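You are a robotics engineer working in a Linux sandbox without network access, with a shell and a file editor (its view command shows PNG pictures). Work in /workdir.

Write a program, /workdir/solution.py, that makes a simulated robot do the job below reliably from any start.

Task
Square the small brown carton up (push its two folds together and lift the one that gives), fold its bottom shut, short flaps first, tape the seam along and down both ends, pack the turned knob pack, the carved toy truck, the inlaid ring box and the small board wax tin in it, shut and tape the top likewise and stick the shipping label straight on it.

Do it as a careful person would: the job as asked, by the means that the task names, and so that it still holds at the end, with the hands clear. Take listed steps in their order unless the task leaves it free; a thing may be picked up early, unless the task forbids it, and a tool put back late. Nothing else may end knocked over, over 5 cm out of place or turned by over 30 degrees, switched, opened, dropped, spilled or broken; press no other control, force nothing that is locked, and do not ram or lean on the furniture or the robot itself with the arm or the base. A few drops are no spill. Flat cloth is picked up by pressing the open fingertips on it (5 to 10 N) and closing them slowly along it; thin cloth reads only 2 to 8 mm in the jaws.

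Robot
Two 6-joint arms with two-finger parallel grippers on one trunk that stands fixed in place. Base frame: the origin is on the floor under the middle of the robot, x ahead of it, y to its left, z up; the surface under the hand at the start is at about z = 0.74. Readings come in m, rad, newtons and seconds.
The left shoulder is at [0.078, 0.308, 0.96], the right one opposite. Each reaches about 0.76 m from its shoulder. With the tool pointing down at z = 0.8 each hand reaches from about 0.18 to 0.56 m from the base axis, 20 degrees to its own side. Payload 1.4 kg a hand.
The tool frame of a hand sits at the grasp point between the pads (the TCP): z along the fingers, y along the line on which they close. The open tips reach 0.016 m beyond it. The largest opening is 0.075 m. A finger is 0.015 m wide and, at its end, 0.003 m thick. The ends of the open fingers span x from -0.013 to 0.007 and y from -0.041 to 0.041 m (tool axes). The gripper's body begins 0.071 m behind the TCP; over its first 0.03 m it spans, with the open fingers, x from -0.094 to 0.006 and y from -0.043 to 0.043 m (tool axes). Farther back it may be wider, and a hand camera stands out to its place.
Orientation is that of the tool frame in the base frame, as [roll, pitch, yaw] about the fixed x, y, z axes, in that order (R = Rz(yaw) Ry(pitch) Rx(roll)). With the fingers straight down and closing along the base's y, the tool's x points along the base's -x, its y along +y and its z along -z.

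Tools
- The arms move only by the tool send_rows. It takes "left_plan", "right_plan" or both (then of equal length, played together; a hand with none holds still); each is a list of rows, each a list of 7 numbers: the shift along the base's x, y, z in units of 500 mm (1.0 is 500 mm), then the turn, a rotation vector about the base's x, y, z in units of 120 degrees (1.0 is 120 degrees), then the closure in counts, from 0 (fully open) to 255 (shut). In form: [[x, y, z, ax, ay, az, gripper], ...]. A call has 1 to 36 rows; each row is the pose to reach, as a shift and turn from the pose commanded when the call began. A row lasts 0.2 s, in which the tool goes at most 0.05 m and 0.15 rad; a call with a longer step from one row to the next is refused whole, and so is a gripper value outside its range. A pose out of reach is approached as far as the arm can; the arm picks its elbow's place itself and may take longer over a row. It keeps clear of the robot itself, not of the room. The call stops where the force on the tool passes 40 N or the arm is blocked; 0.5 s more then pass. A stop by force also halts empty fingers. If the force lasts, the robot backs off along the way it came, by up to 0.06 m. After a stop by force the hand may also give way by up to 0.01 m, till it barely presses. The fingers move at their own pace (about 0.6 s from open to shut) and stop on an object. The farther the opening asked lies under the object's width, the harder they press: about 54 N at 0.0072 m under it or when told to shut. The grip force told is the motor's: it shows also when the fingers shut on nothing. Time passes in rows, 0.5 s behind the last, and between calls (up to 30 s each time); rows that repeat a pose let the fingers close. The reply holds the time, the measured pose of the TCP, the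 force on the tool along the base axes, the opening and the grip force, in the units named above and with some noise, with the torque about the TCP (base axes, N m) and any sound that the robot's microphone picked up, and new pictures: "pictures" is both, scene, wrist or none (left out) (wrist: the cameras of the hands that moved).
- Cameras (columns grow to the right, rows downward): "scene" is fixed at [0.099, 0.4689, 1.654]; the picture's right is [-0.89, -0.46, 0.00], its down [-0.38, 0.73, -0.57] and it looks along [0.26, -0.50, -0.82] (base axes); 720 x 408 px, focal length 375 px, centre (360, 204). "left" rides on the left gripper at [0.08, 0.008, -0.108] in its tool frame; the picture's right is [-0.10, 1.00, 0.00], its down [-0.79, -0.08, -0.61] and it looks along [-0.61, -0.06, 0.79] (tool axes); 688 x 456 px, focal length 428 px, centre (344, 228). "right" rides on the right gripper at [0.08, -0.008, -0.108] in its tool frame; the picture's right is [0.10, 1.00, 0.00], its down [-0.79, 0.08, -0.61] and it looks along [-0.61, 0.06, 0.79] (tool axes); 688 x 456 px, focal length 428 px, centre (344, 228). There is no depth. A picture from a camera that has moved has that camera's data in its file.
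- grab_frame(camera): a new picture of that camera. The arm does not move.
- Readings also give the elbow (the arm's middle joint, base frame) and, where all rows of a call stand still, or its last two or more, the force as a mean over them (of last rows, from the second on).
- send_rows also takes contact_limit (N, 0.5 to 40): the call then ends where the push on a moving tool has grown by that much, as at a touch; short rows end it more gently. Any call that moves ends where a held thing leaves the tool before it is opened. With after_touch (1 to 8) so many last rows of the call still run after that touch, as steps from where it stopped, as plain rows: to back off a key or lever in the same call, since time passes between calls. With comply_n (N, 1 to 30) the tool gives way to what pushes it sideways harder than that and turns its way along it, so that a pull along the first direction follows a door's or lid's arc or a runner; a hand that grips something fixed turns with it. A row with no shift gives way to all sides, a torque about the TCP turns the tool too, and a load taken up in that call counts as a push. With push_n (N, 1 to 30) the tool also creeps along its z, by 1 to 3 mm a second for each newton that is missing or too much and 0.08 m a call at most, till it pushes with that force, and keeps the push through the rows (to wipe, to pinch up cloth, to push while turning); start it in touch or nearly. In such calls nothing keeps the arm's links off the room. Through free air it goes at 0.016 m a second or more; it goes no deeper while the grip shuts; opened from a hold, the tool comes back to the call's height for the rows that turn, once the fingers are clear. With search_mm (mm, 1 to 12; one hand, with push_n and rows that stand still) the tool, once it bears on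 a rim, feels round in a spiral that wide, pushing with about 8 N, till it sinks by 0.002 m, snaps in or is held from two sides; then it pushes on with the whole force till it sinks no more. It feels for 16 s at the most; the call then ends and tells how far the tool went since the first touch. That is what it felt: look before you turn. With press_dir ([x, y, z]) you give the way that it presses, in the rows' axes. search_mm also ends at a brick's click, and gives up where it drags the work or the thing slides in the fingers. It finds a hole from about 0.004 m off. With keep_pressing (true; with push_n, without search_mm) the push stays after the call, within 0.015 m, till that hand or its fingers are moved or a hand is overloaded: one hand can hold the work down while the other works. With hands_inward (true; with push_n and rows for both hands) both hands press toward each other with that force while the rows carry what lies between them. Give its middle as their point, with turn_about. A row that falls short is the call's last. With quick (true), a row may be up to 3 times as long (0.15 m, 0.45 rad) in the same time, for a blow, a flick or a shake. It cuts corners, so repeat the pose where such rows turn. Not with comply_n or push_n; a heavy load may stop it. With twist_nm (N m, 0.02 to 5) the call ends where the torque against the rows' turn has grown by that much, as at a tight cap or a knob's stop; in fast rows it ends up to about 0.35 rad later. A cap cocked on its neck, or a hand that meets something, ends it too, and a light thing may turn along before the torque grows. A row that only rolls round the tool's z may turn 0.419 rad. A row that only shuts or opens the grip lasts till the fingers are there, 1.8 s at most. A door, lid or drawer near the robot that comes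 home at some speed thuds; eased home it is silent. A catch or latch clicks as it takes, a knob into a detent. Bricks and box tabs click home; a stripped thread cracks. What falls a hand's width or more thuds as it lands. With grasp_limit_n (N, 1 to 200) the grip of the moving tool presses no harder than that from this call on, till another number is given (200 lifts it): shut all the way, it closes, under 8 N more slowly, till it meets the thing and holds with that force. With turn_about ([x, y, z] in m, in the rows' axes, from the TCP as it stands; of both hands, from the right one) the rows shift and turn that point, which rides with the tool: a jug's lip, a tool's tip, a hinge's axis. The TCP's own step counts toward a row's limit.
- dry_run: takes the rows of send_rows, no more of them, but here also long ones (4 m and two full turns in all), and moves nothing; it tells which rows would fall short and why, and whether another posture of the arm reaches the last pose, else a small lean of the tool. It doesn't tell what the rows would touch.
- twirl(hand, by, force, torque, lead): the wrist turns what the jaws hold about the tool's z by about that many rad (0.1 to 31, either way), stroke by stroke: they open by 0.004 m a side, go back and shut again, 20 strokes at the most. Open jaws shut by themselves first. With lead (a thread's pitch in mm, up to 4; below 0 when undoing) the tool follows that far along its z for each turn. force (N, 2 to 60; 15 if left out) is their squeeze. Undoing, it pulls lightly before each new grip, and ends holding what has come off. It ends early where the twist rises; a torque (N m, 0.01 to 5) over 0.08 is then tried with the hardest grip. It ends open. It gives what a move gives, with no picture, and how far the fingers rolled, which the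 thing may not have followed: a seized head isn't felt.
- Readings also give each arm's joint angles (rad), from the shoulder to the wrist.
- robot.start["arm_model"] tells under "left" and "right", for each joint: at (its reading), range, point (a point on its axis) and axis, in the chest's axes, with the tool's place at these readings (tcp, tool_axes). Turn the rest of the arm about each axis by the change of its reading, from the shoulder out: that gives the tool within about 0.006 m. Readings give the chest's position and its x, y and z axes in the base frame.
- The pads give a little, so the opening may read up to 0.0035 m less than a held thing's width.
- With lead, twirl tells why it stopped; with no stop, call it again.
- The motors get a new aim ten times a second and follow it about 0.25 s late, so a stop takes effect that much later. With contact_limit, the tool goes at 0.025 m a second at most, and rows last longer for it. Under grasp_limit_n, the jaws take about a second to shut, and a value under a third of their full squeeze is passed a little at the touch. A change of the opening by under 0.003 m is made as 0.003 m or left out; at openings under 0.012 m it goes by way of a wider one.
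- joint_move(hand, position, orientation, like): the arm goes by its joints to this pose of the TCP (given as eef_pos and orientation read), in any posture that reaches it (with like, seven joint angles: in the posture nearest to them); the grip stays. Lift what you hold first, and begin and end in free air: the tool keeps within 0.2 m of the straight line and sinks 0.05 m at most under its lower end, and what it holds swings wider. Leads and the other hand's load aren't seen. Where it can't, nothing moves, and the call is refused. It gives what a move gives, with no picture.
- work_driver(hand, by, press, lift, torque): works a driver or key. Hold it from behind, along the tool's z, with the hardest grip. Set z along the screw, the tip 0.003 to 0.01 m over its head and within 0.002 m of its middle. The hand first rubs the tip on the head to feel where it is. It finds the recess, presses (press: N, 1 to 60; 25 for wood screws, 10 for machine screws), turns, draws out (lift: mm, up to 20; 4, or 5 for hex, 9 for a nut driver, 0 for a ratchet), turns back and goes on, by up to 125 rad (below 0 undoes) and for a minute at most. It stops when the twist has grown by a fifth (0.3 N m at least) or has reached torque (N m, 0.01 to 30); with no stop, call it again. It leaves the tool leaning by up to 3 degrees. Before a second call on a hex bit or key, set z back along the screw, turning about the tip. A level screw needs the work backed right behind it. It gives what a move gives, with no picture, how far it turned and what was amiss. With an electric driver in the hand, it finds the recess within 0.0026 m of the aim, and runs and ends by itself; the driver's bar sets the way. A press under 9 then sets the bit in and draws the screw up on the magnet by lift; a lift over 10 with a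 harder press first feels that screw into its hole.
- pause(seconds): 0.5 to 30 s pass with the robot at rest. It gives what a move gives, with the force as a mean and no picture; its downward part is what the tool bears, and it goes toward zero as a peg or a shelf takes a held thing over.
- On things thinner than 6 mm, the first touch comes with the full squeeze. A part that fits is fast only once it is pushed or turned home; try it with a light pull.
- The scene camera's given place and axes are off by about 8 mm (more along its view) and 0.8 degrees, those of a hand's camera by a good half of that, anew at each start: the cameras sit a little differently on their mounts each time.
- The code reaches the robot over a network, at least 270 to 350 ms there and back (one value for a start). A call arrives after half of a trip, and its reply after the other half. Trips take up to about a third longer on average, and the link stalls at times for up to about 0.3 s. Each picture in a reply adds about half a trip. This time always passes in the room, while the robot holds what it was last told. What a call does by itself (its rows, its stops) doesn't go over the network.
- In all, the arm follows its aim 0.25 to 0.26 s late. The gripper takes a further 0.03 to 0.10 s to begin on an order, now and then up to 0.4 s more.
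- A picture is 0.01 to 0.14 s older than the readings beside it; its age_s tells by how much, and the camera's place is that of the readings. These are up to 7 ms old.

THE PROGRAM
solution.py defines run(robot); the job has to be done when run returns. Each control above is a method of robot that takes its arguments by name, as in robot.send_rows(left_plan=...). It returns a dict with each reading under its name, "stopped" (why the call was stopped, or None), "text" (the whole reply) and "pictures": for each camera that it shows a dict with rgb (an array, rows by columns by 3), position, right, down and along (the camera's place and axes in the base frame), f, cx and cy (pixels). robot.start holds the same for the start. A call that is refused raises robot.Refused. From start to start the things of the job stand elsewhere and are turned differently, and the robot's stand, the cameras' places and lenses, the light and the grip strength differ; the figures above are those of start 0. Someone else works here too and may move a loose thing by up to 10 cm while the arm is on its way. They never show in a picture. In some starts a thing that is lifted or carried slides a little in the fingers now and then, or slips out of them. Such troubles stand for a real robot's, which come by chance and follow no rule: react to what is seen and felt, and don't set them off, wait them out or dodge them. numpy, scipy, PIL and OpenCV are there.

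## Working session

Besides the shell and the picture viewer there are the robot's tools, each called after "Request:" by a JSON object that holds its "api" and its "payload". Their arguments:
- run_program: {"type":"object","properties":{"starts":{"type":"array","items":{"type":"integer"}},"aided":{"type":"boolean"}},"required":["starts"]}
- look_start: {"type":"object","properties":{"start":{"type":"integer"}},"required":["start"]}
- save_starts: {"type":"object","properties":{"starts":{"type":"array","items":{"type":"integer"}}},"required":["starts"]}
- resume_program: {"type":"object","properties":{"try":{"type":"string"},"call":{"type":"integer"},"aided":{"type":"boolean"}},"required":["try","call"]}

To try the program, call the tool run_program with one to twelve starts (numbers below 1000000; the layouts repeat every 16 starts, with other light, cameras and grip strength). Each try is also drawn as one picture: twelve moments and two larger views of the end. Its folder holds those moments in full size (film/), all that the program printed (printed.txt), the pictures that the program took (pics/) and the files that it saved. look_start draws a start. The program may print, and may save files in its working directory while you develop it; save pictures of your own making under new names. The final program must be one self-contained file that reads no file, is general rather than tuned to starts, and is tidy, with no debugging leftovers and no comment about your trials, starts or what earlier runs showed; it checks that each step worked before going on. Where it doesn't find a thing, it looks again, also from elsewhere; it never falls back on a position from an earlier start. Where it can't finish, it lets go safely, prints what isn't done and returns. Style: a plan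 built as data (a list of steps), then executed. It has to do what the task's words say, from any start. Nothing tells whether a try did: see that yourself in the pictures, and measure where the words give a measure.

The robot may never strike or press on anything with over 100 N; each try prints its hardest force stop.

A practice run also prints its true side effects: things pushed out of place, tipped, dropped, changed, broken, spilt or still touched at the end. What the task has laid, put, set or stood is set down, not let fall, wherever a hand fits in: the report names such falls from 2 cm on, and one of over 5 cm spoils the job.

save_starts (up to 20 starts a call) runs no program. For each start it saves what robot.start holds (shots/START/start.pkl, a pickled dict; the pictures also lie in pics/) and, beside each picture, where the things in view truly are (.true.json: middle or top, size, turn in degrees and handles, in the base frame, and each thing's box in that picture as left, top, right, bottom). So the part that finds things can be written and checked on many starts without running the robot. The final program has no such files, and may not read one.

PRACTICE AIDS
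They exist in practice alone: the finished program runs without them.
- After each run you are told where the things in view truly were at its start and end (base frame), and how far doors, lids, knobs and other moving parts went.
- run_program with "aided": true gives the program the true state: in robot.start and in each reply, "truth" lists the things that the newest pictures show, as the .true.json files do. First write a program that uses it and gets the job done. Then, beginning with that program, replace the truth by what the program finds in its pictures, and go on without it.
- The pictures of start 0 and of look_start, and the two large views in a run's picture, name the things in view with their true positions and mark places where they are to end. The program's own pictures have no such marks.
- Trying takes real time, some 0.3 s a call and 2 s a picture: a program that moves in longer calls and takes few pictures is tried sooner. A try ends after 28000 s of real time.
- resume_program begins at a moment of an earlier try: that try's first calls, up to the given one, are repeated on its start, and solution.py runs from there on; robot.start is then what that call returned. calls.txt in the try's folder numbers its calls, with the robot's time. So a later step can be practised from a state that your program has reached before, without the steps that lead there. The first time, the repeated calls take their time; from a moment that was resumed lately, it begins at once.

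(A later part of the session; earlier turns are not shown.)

```bash
cd /workdir && wc -l fin/*.py && cat fin/k_pack.py fin/z_plan.py && cat tools/b.sh && cat src/devtail.py
```

```text
  203 fin/a_kin.py
  218 fin/b_bot.py
   77 fin/c_things.py
  266 fin/d_see.py
  131 fin/e_find.py
  300 fin/f_holds.py
  177 fin/g_job.py
  138 fin/h_carry.py
  141 fin/i_carton.py
  106 fin/j_seal.py
   87 fin/k_pack.py
    5 fin/z_plan.py
 1849 total

# ---------------------------------------------------------------- packing

# The hand only just fits into the carton. A slot gives the thing's x and y there, the hand's lean along and across
# the carton that keeps it off the walls, and where on the thing it is held: how far along and how high.
SLOTS = {'knob pack': (-14, 42, -4, 22, 10, 32), 'toy truck': (-9, -18, 0, 2, 5, 34),
         'ring box': (68, 46, 38, 23, 0, 34), 'wax tin': (67, -21, 33, -5, -2, 28)}
INSIDE, OVER_FLAPS = 65, 200    # mm above a slot


def held_at(name): return V(SLOTS[name][4], 0, SLOTS[name][5])


def in_slot(carton, name, gap=None, up=0, aside=ZERO):
    """The waypoint at which a held thing stands on one of its bottom edges in its slot, or up mm on the way there."""
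    at, slot = carton.frame, V(*SLOTS[name][:4])
    x, y, lean, cant = between(slot, V(slot[0], 10, max(slot[2], 5), 8), np.interp(up, (INSIDE, OVER_FLAPS), (0, 1)))
    edge = V(0, math.copysign(GOODS[name][1] / 2, cant), 0)
    return Way(at(*V(x, y, 2 * BOARD + up) + aside - edge + Rx(cant) @ (edge + held_at(name))), at.R @ Rx(cant) @ tool(0, lean), gap, pt=ZERO)


def packing_take(job, name):
    """A function that gives the awkwardness, hand and grip of the best way to take a thing from a spot into its slot."""
    room, about, takes = job.room(name), job.room(name, 'carton'), grips(name, SLOTS[name][2:3], held_at(name))
    inside = {hand: norm([about.strain({hand: in_slot(job.carton, name, 30, up)}) for up in (0, INSIDE, OVER_FLAPS)]) for hand in HANDS}
    hands = [hand for hand in HANDS if inside[hand] < max(3, min(inside.values()) + 0.1)]
    return lambda spot: min(((inside[hand] + awkwardness(room, hand, name, spot, grip), hand, grip) for hand in hands for grip in takes), key=lambda t: t[0])


def hand_over(job, name):
    """Moves a thing to where a hand that reaches its slot can take it: first between the arms, then to the right one."""
    def move(about, further): return best_move(job, name, free_spots(job, name, about, range(-180, 180, 30)), further)

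    def direct():
        take = packing_take(job, name)
        return lambda spot: take(spot)[0]

    def by_right():
        at_once, room = direct(), job.room(name)
        return lambda spot: min(at_once(spot), 2.5 + min(awkwardness(room, 'right', name, spot, grip) for grip in grips(name, (10, 30))))

    middle = V(max(0.28, job.near + 0.05), 0.12)
    if by_right()(job.spots[name]) > 4.5 and move(middle, by_right())[0] > 5.5:
        clear_away(job, on_table(*middle).origin + np.vstack([disc(r, 20) for r in (20, 50)]) / 1000, [other for other in GOODS if other != name])
    for about, further in ((middle, by_right), (V(0.33, -0.2), direct)):
        job.log_text(f'{name} {further.__name__} {further()(job.spots[name]):.1f}')
        if further()(job.spots[name]) > 4.5: carry(job, name, lambda: move(about, further()))


def lower_in(job, name, hand):
    """Lowers the thing in a hand into its slot and lets it go. Where it meets something, it tries beside that."""
    arm, outward = job.arms[hand], np.sign(V(*SLOTS[name][:2], 0))
    def way(*step): return in_slot(job.carton, name, *step)

    for aside in (ZERO, outward * 6, outward * V(-6, -6, 0), outward * V(-6, 6, 0)):
        job.move({hand: way(None, OVER_FLAPS, aside)}, step=20, hold=1); job.settle(hand)
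        job.move({hand: way(None, INSIDE, aside)}, step=12, hold=1); job.settle(hand)
        job.move({hand: way(None, 3, aside)}, step=6, hold=1)
        job.log_text(f'{name} miss {fmt(job.carton.frame.local(arm.pose(ZERO)[0]) - job.carton.frame.local(way(None, 3, aside).p))}')
        if arm.pose(ZERO)[0][2] < way(None, 15).p[2] or not arm.holds(): break
    arm.release()
    job.move({hand: way(None, -2, aside)}, step=4, hold=1)
    job.move({hand: way(min(arm.gap + 10, 75), 0, aside)}, hold=3)
    job.move({hand: [way(None, INSIDE, aside), way(None, OVER_FLAPS)]}, step=14)


def fell_in(job, name):
    """Looks for a thing that has slipped out of the hand, and tells whether it lies in the carton."""
    def off_opening(): return outside(job.carton.frame.local(on_table(*job.spots[name]).origin)[:2], V(LENGTH, WIDTH) / 2)
    try:
        job.find(name)
    except Trouble:
        if off_opening() < 60: return True
        raise
    return off_opening() < 0


def pack(job, name):
    for _ in range(4):
        hand_over(job, name)
        hand, _ = pick(job, name, lambda: packing_take(job, name)(job.spots[name]))
        kept = bring(job, name, hand, in_slot(job.carton, name, None, OVER_FLAPS))
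        if kept: lower_in(job, name, hand)
        if kept or fell_in(job, name):
            del job.spots[name]
            return job.see_carton(hand)
    raise Trouble(f'the {name} keeps slipping')

PLAN = [('survey', survey), ('arrange', arrange), ('make room', make_room), ('drag', drag), ('square', square), ('stand up', stand_up),
        ('short', fold_pair, ShortFolding, 84), ('long', fold_pair, LongFolding, 50), ('gun', take_gun), ('tape', tape), ('gun back', return_gun),
        ('lay down', lay_down), ('stand up', stand_up), *[(name, pack, name) for name in GOODS],
        ('short', fold_pair, ShortFolding, 84), ('long', fold_pair, LongFolding, 50), ('gun', take_gun), ('tape', tape), ('gun back', return_gun)]
#!/bin/bash
# b.sh FIRST LAST TRACE [resume run] [extra file]
cd /workdir; cat fin/*.py src/devtail.py $5 > solution.py; echo "FIRST, LAST, TRACE, RESUME = $1, $2, [$3], '$4'" >> solution.py; python3 -m py_compile solution.py

# ======== dev
import pickle, time
def fmt(v, k=0): return '[' + ' '.join(f'{x:.{k}f}' for x in v) + ']'
def _slim(v):
    w = copy.copy(v)
    for k in ('light', 'strength', 'hue', 'brown', 'hidden'): vars(w).pop(k, None)
    return w
FOLDS = False
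class Dev(Job):
    n = 0; T = {}; trace = False; shots = []
    def call(s, name, **a):
        r = Job.call(s, name, **a); s.n += 1
        if r.get('truth'): s.T = {**s.T, **{t['name'].replace('small brown ', ''): t for t in r['truth']}}
        if r.get('stopped') or 'out of reach' in r.get('text', ''): print(f'  #{s.n} NOTE', str(r['stopped'])[:90], [l[:120] for l in r['text'].split('\n') if 'reach' in l])
        s.sounds = [l for l in r.get('text', '').split('\n') if l.startswith('heard')]
        if s.sounds and not s.trace: print(f'  #{s.n}', *s.sounds)
        return r
    def move(s, ways, **k):
        ok = Job.move(s, ways, **k)
        if s.trace and not any(w.joints for ws in ways.values() for w in (ws if isinstance(ws, list) else [ws])): s.say({h: (w[-1] if isinstance(w, list) else w).pt for h, w in ways.items()})
        return ok
    def log(s, c, share, views):
        s.views = views; o = f'  see #{s.n} {fmt(c.spot * V(1000, 1000, 1))} {share:.2f} n{len(views)}'
        if c.skew > 20: o += f' sk{c.skew:.0f} {fmt(c.upper)}'
        if 'carton' in s.T:
            t = s.T['carton']; m = panels(c.middle, c.skew, c.upper, c.lower)
            k = min((0, 2), key=lambda k: norm(m[3 * k][0] - t['centre'])); o += f" err{fmt((m[3 * k][0] - t['centre']) @ c.frame.R * 1000)}{wrap(c.spot[2] - t['yaw'], 180):.0f}"
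        print(o)
    def log_layout(s, plans): a = s.layout; print('  layout', *[fmt(x * [1000, 1000, 1]) for x in (a.flat, a.standing, a.tipping, a.laid)], fmt([p.left_over for p in plans], 1))
    def log_hold(s, h): print(' ', type(h).__name__, ' '.join(f'{getattr(h, n):.{0 if abs(c[1]) > 1 else 2}f}' for n, c in h.CHOICES.items()), f'| {h.left_over:.1f}')
    def log_choice(s, name, b):
        t = f'  {name[:4]} #{s.n} {b[0]:.1f} ' + (f'{b[1][0]}{deg(math.acos(-b[2].R[2, 2])):.0f}' + fmt(s.spots[name] * V(1000, 1000, 1)) + fmt(b[3] * V(1000, 1000, 1)) if len(b) > 1 else '')
        if t != getattr(s, 'said', ''): print(t)
        s.said = t
    def log_fold(s, a, f, k):
        if FOLDS and a.max() > 60: print(' ', fmt(a), fmt(f, 1), fmt(k), *[f"{t['now']:.0f}" for n, t in sorted(s.T.items()) if 'now' in t and 'flap' in n and 8 < t['now'] and abs(t['now'] - 90) > .35], end=';')
    def log_text(s, t): 'by_right' in t or 'direct' in t or print(' ', t)
    def say(s, pts):
        o = f'#{s.n}'; at = s.carton.frame
        for h, pt in pts.items():
            a = s.arms[h]; o += f" {h[0]}{fmt(at.local(a.pose(pt)[0]))} F{fmt(a.exerts(pt) @ at.R)}" + (f' g{a.gap:.0f}' if 0.5 < a.gap < 73 else '')
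        now = s.state(); print(o, now if now != getattr(s, 'was', '') else '', *s.sounds); s.was = now
    def state(s):
        T = s.T
        o = ' '.join(f"{''.join(w[0] for w in n.split()[1:-1])}{'W' if 'wall' in n else ''}={t['now']:.0f}" for n, t in sorted(T.items()) if 'now' in t and abs(t['now']) >= 1.5 and n not in ('carton back wall', 'carton right wall') and (s.carton.lower.min() < 45 or 'bottom' not in n))
        if 'carton' in T: o += f" c{fmt(V(*T['carton']['centre']) * 1000)}{T['carton']['yaw']:.0f}/{T['carton']['tilt']}"
        return o
def _enc(o):
    if isinstance(o, (Arm, Eyes, Carton, Frame, Way, View, Hold)): return ('@', type(o).__name__, {k: _enc(v) for k, v in vars(_slim(o) if isinstance(o, View) else o).items() if k != 'bot'})
    if isinstance(o, dict): return {k: _enc(v) for k, v in o.items()}
    if isinstance(o, (list, tuple)): return type(o)(map(_enc, o))
    return o
def _dec(o):
    if isinstance(o, tuple) and len(o) == 3 and isinstance(o[0], str) and o[0] == '@':
        x = object.__new__(globals()[o[1]]); vars(x).update(_dec(o[2])); return x
    if isinstance(o, dict): return {k: _dec(v) for k, v in o.items()}
    if isinstance(o, (list, tuple)): return type(o)(map(_dec, o))
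    return o
def save_state(job, path, views=False):
    pickle.dump(_enc({k: v for k, v in vars(job).items() if k not in ('robot', 'reply', 'left', 'right', 'trace') and (views or k != 'views')}), open(path, 'wb'))
def load_state(path, robot=None):
    job = Dev(robot) if robot else object.__new__(Dev)
    vars(job).update(_dec(pickle.load(open(path, 'rb')))); job.eyes.bot = job; job.left, job.right = job.arms['left'], job.arms['right']
    job.heard = ''
    if job.layout and not hasattr(job.layout, 'laid'):
        L = job.layout; L.tip_x, L.tip_y, L.tip_yaw = L.tipping - L.standing
        job.layout = Arrangement([getattr(L, n, c[0]) for n, c in Arrangement.CHOICES.items()], known={})
    if robot:
        for a in job.arms.values(): a.take(robot.start)
    return job
def run(robot):
    import traceback
    job = load_state(f'/workdir/runs/{RESUME}/s{FIRST}.pkl', robot) if RESUME else Dev(robot)
    for k, (what, step, *args) in enumerate(PLAN):
        if not FIRST <= k <= LAST: continue
        job.trace = k in TRACE; t = time.process_time()
        try: step(job, *args)
        except Exception as e:
            print(f'FAILED {k} {what} #{job.n}:', e if isinstance(e, Trouble) else traceback.format_exc()[-900:]); save_state(job, 'fail.pkl', True); return
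        save_state(job, f's{k + 1}.pkl', True); vars(job).pop('views', None)
        print(f'{k} {what} #{job.n} t{job.reply.get("time_s", 0):.0f} cpu{time.process_time() - t:.0f}', job.state() if job.trace else '')
```

```bash
cd /workdir && cat fin/g_job.py fin/h_carry.py
```

```text
# ---------------------------------------------------------------- the job's state

REST = {'left': Way(V(0.26, 0.40, 0.99), tool(25, 10), pt=ZERO), 'right': Way(V(0.26, -0.44, 0.99), tool(-30, 10), pt=ZERO)}
CAMERA_AT = {hand: V(0.08, 0.008 * SIDE[hand], -0.108) for hand in HANDS}


def camera_axes(hand):
    """A hand camera's right, down and along in the tool frame, as columns."""
    along, down = unit((-0.61, -0.06 * SIDE[hand], 0.79)), V(-0.79, -0.08 * SIDE[hand], -0.61)
    right = unit(np.cross(down, along))
    return np.c_[right, np.cross(along, right), along]


def watching(hand, eye, target, roll):
    """The waypoint that puts a hand's camera at eye, with target above the fingers in its picture."""
    along = unit(target - eye); down = rotv(along * rad(roll)) @ unit(np.cross(along, np.cross(V(1, 0, 0), along)))
    R = np.c_[np.cross(down, along), down, along] @ Rx(-13) @ camera_axes(hand).T
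    return Way(eye, R, 75, pt=CAMERA_AT[hand])


class Job(Bot):
    """The robot, its cameras and what it knows of the table."""

    def __init__(self, robot):
        super().__init__(robot)
        self.carton, self.spots = None, {}      # spots: x, y and yaw of each thing that stands on the table
        self.layout, self.gun_home = None, None

    def boxes(self, *without):
        """What stands on the table, as boxes."""
        things = [box for name, spot in self.spots.items() if name not in without for box in shape(name, spot)]
        return things + ([] if 'carton' in without else self.carton.boxes())

    def room(self, *without): return Room(self.boxes(*without), self.near)

    def rest(self, *hands, boxes=None):
        for hand in hands or HANDS:
            if norm(self.arms[hand].goal(ZERO).p - REST[hand].p) > 0.03:
                self.travel(hand, REST[hand], boxes or self.boxes())

    def hold(self, kind, room=None, **given):
        """The best hold of a kind for the carton as it is, sought also from the choices that the layout has made."""
        tried = []
        for start in [(), *(hold.choices for _, hold in self.layout.holds() if type(hold) is kind)]:
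            tried.append(kind.suited(room or self.room('carton'), start, **{'carton': self.carton, **given}))
            if tried[-1].left_over < 1: break
        best = min(tried, key=lambda hold: hold.left_over)
        self.log_hold(best)
        return best

    def withdraw(self, ways, **options):
        """Moves the hands towards their waypoints as far as they reach with ease."""
        for hand, way in ways.items():
            now = self.arms[hand].goal(way.pt)
            shares = [k for k in np.linspace(0, 1, 9) if way.but(p=between(now.p, way.p, k)).solve(hand)[1] > 0.04]
            ways[hand] = way.but(p=between(now.p, way.p, max(shares, default=0)))
        return self.move(ways, **{'step': 18, **options})

    def go(self, hand, way, boxes=None, **options):
        """Takes a hand to a waypoint, the other one making way where it has to."""
        other = OTHER[hand]
        if apart(*balls(hand, way.solve(hand)[0]), *balls(other, self.arms[other].q)) < 0.005: self.rest(other)
        self.travel(hand, way, boxes or self.boxes(), **options)

    def gather(self, ways):
        """Takes both hands to their waypoints, first the one whose place is the freer."""
        def freedom(hand): return apart(*balls(hand, ways[hand].solve(hand)[0]), *balls(OTHER[hand], self.arms[OTHER[hand]].q))
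        for hand in sorted(ways, key=freedom, reverse=True): self.go(hand, ways[hand])
        self.settle(*ways)

    def viewpoints(self, hand, targets, boxes, reach):
        """One viewpoint on each target, in postures that differ as much as they can, in a short order."""
        points, other = hand_points(0.075), balls(OTHER[hand], self.arms[OTHER[hand]].q)
        chosen = []
        for target in targets:
            fine = []
            for _ in range(600):
                slant = unit(V(*self.rng.normal(size=2) * 0.55, 1))
                way = watching(hand, target + slant * self.rng.uniform(*reach), target, self.rng.uniform(-180, 180))
                q, margin = way.solve(hand)
                ordinary = margin > 0.2 and slant[2] > 0.6 and chain(hand, q)[2][3:, 0].min() > 0.14 and abs(q[4] - math.pi / 2) < 0.9
                if ordinary and clearance(hand, q, points, boxes, other) > 0.035:
                    unlike = [norm((q - c) * V(1.5, 1.5, 1.5, 1, 1, 0.6)) for c, _ in chosen] or [-norm(q - self.arms[hand].q)]
                    fine.append((min(unlike), q, way))
                    if len(fine) == 25: break
            if fine: chosen.append(max(fine, key=lambda f: f[0])[1:])
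        q = self.arms[hand].q
        while chosen:
            q, way = chosen.pop(int(np.argmin([abs(c - q).max() for c, _ in chosen])))
            yield way

    def tour(self, hand, targets, boxes, reach=(0.27, 0.42)):
        """Takes a hand's picture of each target that it can get a view of."""
        for way in self.viewpoints(hand, targets, boxes, reach):
            try: self.travel(hand, way, boxes)
            except Trouble: continue
            yield self.eyes.look(hand)

    def spot_of(self, name, views, near=None):
        """Where the views show a thing, or None. What has a colour like its own is left out of them."""
        alike = ('carton', 'leaflet', 'toy truck', 'ring box') if name in ('toy truck', 'ring box') else ()
        return locate(name, views, self.boxes(name, *{'carton', *self.spots} - {*alike}), near)[0]

    def note(self, name, spot):
        """Keeps a thing's new spot, at the one of its like turns that is nearest to the old; gives how far it moved."""
        old = self.spots[name]
        self.spots[name] = V(*spot[:2], old[2] + wrap(spot[2] - old[2], SYMMETRY[name]))
        return norm(spot[:2] - old[:2])

    def find(self, name):
        """Looks for a thing that is not where it was, ever wider about that place."""
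        self.rest()
        last, views = on_table(*self.spots[name]), [self.eyes.look('scene')]
        hand = 'left' if last.origin[1] > -0.1 else 'right'
        for spread in (30, 80, 150):
            views += self.tour(hand, [last(*self.rng.normal(size=2) * spread) for _ in range(2)], self.boxes() + UNEXPLORED[:1])
            spot = self.spot_of(name, views)
            if spot is not None: return self.note(name, spot)
            hand = OTHER[hand] if abs(last.origin[1]) < 0.25 else hand
        raise Trouble(f'the {name} is not to be seen')

    def see_carton(self, *hands, otherwise=None):
        """Looks at the carton from the scene camera and with the hands, and brings its state up to date.

        otherwise is a state that it may be in instead.
        """
        views = []
        for _ in range(3):
            for hand in hands or HANDS:
                walls = corners(self.carton.boxes()[::3]).mean(1)
                views += self.tour(hand, [between(walls.mean(0), wall, 0.3) for wall in walls[:2]], self.boxes(), (0.33, 0.45))
            views.append(self.eyes.look('scene'))
            carton, share = fit_carton(views, self.carton)
            for state in filter(None, (self.carton, otherwise)):
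                if share < 0.65: carton, share = max((carton, share), fit_carton(views, sought_carton(views, state)), key=lambda f: f[1])
            self.log(carton, share, views)
            if share > 0.5:
                self.carton = carton
                return
            self.rest(*hands)
        raise Trouble('the carton is not to be seen as it should be')


UNEXPLORED = [(V(0.5, 0, TABLE), LEVEL, V(0.4, 1, 0.09)), (V(0.86, -0.3, TABLE), LEVEL, V(0.3, 0.4, 0.4)),
              (V(0.4, 0.9, 1), LEVEL, V(1, 0.33, 1)), (V(0.4, -1, 1), LEVEL, V(1, 0.28, 1))]
OVERVIEW = {'left': [(0.27, 0.2), (0.5, 0.25), (0.52, 0.05)], 'right': [(0.45, -0.5), (0.64, -0.3), (0.24, -0.35)]}
CARTON_MARKS = {'left': [(-70, -70), (-70, 70), (-40, 0), (0, -60), (0, 60), (-70, 0)],
                'right': [(-50, -70), (-50, 70), (200, -70), (200, 70), (75, 0), (150, 0)]}


def survey(job):
    """Looks at the table from many postures, and calibrates arms and cameras on the flat carton."""
    first = [job.eyes.refresh(View(camera, job.robot.start['pictures'][camera], job.arms)) for camera in ('scene', 'right')]
    job.rest(boxes=UNEXPLORED)
    views = [job.eyes.look('scene')]
    spot = flat_carton(first + views)
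    for hand in ('right', 'left'):
        views += job.tour(hand, [V(x, y, TABLE) for x, y in OVERVIEW[hand]], UNEXPLORED, (0.36, 0.48))
        if spot is None: spot = flat_carton(views)
        if spot is None: raise Trouble('the flat carton is not to be seen')
        views += job.tour(hand, [on_table(*spot)(*mark) for mark in CARTON_MARKS[hand]], UNEXPLORED)
        job.rest(hand, boxes=UNEXPLORED)
    job.carton, share = job.eyes.calibrate(views, spot, (50, 45, 30, 18, 10, 6))
    job.log(job.carton, share, views)
    if share < 0.5: raise Trouble('the pictures of the flat carton do not agree')
    job.near, job.sides = table_edges(views)
    for name in ('feeder', 'leaflet', 'gun', *GOODS):
        hand = 'right' if name in ('leaflet', 'gun') else 'left'
        for _ in range(4):
            spot = feeder(views) if name == 'feeder' else leaflet(views, job.boxes()) if name == 'leaflet' else job.spot_of(name, views)
            if spot is not None: break
            views += job.tour(hand, [V(x, y, TABLE) + job.rng.normal(size=3) * V(0.06, 0.06, 0) for x, y in OVERVIEW[hand]], UNEXPLORED)
        else:
            raise Trouble(f'the {name} is not to be seen')
        job.spots[name] = spot
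    job.gun_home = job.spots['gun']

# ---------------------------------------------------------------- carrying things

TAKEN_AT = {'knob pack': V(0, 0, 29), 'toy truck': V(0, 0, 31), 'ring box': V(0, 0, 29), 'wax tin': V(0, 0, 25), 'gun': V(-75, -18, 25)}
JAWS = {'knob pack': 48, 'toy truck': 28, 'ring box': 52, 'wax tin': 56, 'gun': 23}     # a thing's width between the pads, mm
WEIGHT = {'gun': (V(30, -5, 25), 4), **{name: (V(0, 0, 18), 1) for name in GOODS}}      # where its weight acts, and that weight


def grips(name, tilts, point=None):
    """The tool's places on a thing, at these tilts and from each side that the thing can be taken from."""
    point = TAKEN_AT[name] if point is None else point
    return [Frame(Rz(az) @ point / 1000, tool(az, tilt)) for az in range(0, 360, max(SYMMETRY[name], 30)) for tilt in tilts]


def grasp(spot, grip, gap=None, up=0):
    """The waypoint at which the hand has the grip on a thing at spot."""
    at = on_table(*spot)
    return Way(at(*grip.origin * 1000) + UP * up / 1000, at.R @ grip.R, gap, pt=ZERO)


def wide(name): return min(JAWS[name] + 32, 75)
def eyeing(way): return way.but(p=way.p + UP * 0.03 + way.R @ V(0.04, 0, -0.07))


def awkwardness(room, hand, name, spot, grip):
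    """How much stands against a hand taking a thing from spot, or leaving it there, with this grip."""
    way = grasp(spot, grip, wide(name))
    if way.solve(hand)[1] < 0: return 50
    tips = way.p + hand_points(way.gap / 1000)[:len(FINGER)] @ way.R.T
    strain = [s for w in (way, way.back(50), eyeing(way)) for s in room.strain({hand: w})]
    return norm(strain + [room.keeps(tips, 10)]) + 0.5 * (1 + way.R[2, 2])


def pick(job, name, choose):
    """Takes a thing up from the table. choose() gives the awkwardness, the hand, the grip and whatever goes with them."""
    sought = False
    for _ in range(7):
        cost, *choice = choose()
        if cost > 14: raise Trouble(f'there is no way to move the {name}')
        hand, grip = choice[:2]; arm = job.arms[hand]
        job.rest(OTHER[hand])
        job.go(hand, eyeing(grasp(job.spots[name], grip, 75)))
        spot = job.spot_of(name, [job.eyes.look(hand)], job.spots[name])
        sought = spot is None and not sought
        if sought: job.find(name)
        if sought or spot is not None and job.note(name, spot) > 0.02: continue
        way = grasp(job.spots[name], grip, wide(name))
        job.move({hand: way.back(45)}, hold=1); job.settle(hand)
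        if job.move({hand: [way.back(k) for k in (34, 23, 13, 8, 4, 0)]}, hold=1) and norm(arm.pose(ZERO)[0] - way.p) < 0.012:
            job.move({hand: way.but(gap=0)}, hold=3)
        if arm.opening == 0 and (abs(arm.gap - JAWS[name]) < 7 if name == 'gun' else arm.gap > 20):
            arm.load = grip.local(WEIGHT[name][0] / 1000) / 1000, WEIGHT[name][1]
            arm.held = grip.local(GUN_SKIN / 1000 if name == 'gun' else skin(shape(name, ZERO)) - UP * TABLE) / 1000
            if job.withdraw({hand: way.but(gap=0).back(0, 55)}, hold=1) and arm.holds(): return choice
        arm.release()
        job.move({hand: Way(gap=75)}, hold=2); job.withdraw({hand: way.but(gap=75).back(30, 45)})
    raise Trouble(f'the {name} cannot be picked up')


def lost(job, name, hand):
    """Whether a thing has slipped out of the hand. It is then taken to lie below that hand."""
    if job.arms[hand].holds(): return False
    job.arms[hand].release()
    job.spots[name] = V(*job.arms[hand].pose(ZERO)[0][:2], 0)
    return True


def bring(job, name, hand, way):
    """Takes the hand that holds a thing to a waypoint. False where the thing slipped out on the way."""
    try:
        job.go(hand, way, job.boxes(name), turn=0.1)
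    except Trouble:
        if job.arms[hand].holds(): raise
    return not lost(job, name, hand)


def put(job, name, hand, grip, spot):
    """Sets the thing in a hand down at spot. False where it slipped out on the way."""
    if not bring(job, name, hand, grasp(spot, grip, up=45)): return False
    job.move({hand: grasp(spot, grip, up=12)}, step=15, hold=1); job.settle(hand)
    if lost(job, name, hand): return False
    job.arms[hand].release()
    job.move({hand: grasp(spot, grip, up=-1)}, step=5, hold=1)
    job.move({hand: grasp(spot, grip, wide(name))}, hold=3)
    job.withdraw({hand: grasp(spot, grip).back(30, 35)})
    job.spots[name] = V(*spot)
    return True


def carry(job, name, choose):
    """Moves a thing. choose() gives the awkwardness, the hand, the grip and the spot to take it to."""
    for _ in range(4):
        if put(job, name, *pick(job, name, choose)): return
        job.find(name)
    raise Trouble(f'the {name} keeps slipping')


def free_spots(job, name, about, yaws, points=np.zeros((0, 3))):
    """Spots on the table where a thing stands clear of the others and of the points, nearest to about first."""
    others, (right, left) = job.boxes(name), job.sides
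    places = itertools.product(np.arange(job.near + 0.035, 0.62, 0.02), np.arange(right + 0.04, left - 0.035, 0.02))
    for x, y in sorted(places, key=lambda place: norm(place - about[:2]))[:400]:
        for yaw in yaws:
            own = shape(name, (x, y, yaw)); edges = skin(own[:1]); overhang = max(job.near - edges[:, 0].min(), right - edges[:, 1].min(), edges[:, 1].max() - left)
            if overhang < -0.005 and distance(skin(own), others).min() > 0.025 and distance(points, own).min(initial=1) > 0.028:
                yield V(x, y, yaw)


def best_move(job, name, spots, further=lambda spot: 0):
    """The least awkwardness, and its hand, grip and spot, for moving a thing to one of the spots; earlier ones are preferred."""
    room, best = job.room(name), (40,)
    hands, tilts = (['right'], range(-10, 31, 10)) if name == 'gun' else (HANDS, range(-30, 41, 10))
    takes = sorted(((awkwardness(room, hand, name, job.spots[name], grip), hand, grip) for hand in hands for grip in grips(name, tilts)), key=lambda t: t[0])
    for k, spot in enumerate(spots):
        if k * 0.004 + takes[0][0] > best[0] - 0.3: break
        later = further(spot) + k * 0.004 + 3 * math.exp((job.near - spot[0]) / 0.03)
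        for cost, hand, grip in takes:
            if later + cost < min(best[0], 14):
                best = min(best, (later + cost + awkwardness(room, hand, name, spot, grip), hand, grip, spot), key=lambda b: b[0])
    job.log_choice(name, best)
    return best


def clear_away(job, points, names):
    """Moves those of the named things away that stand among the points."""
    for name in sorted(set(names) & set(job.spots), key=lambda name: -job.spots[name][1]):
        if distance(points, shape(name, job.spots[name])).min() < 0.02:
            about = job.spots[name] + V(0, -0.05 if name == 'gun' else 0.05, 0)
            yaws = (40, 20, 0, -20) if name == 'gun' else about[2] + V(0, 45, -45, 90, -90)
            carry(job, name, lambda: best_move(job, name, free_spots(job, name, about, yaws, points)))
            job.rest()


def lay_gun_ready(job, sweep):
    """Turns the gun on the table so that the right hand can take the grip for taping."""
    def regrip(spot): return awkwardness(job.room('gun'), 'right', 'gun', spot, GUN_GRIP)
    if regrip(job.spots['gun']) > 1.5:
        carry(job, 'gun', lambda: best_move(job, 'gun', free_spots(job, 'gun', V(0.38, -0.56), (50, 35, 65), sweep.points), regrip))
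```

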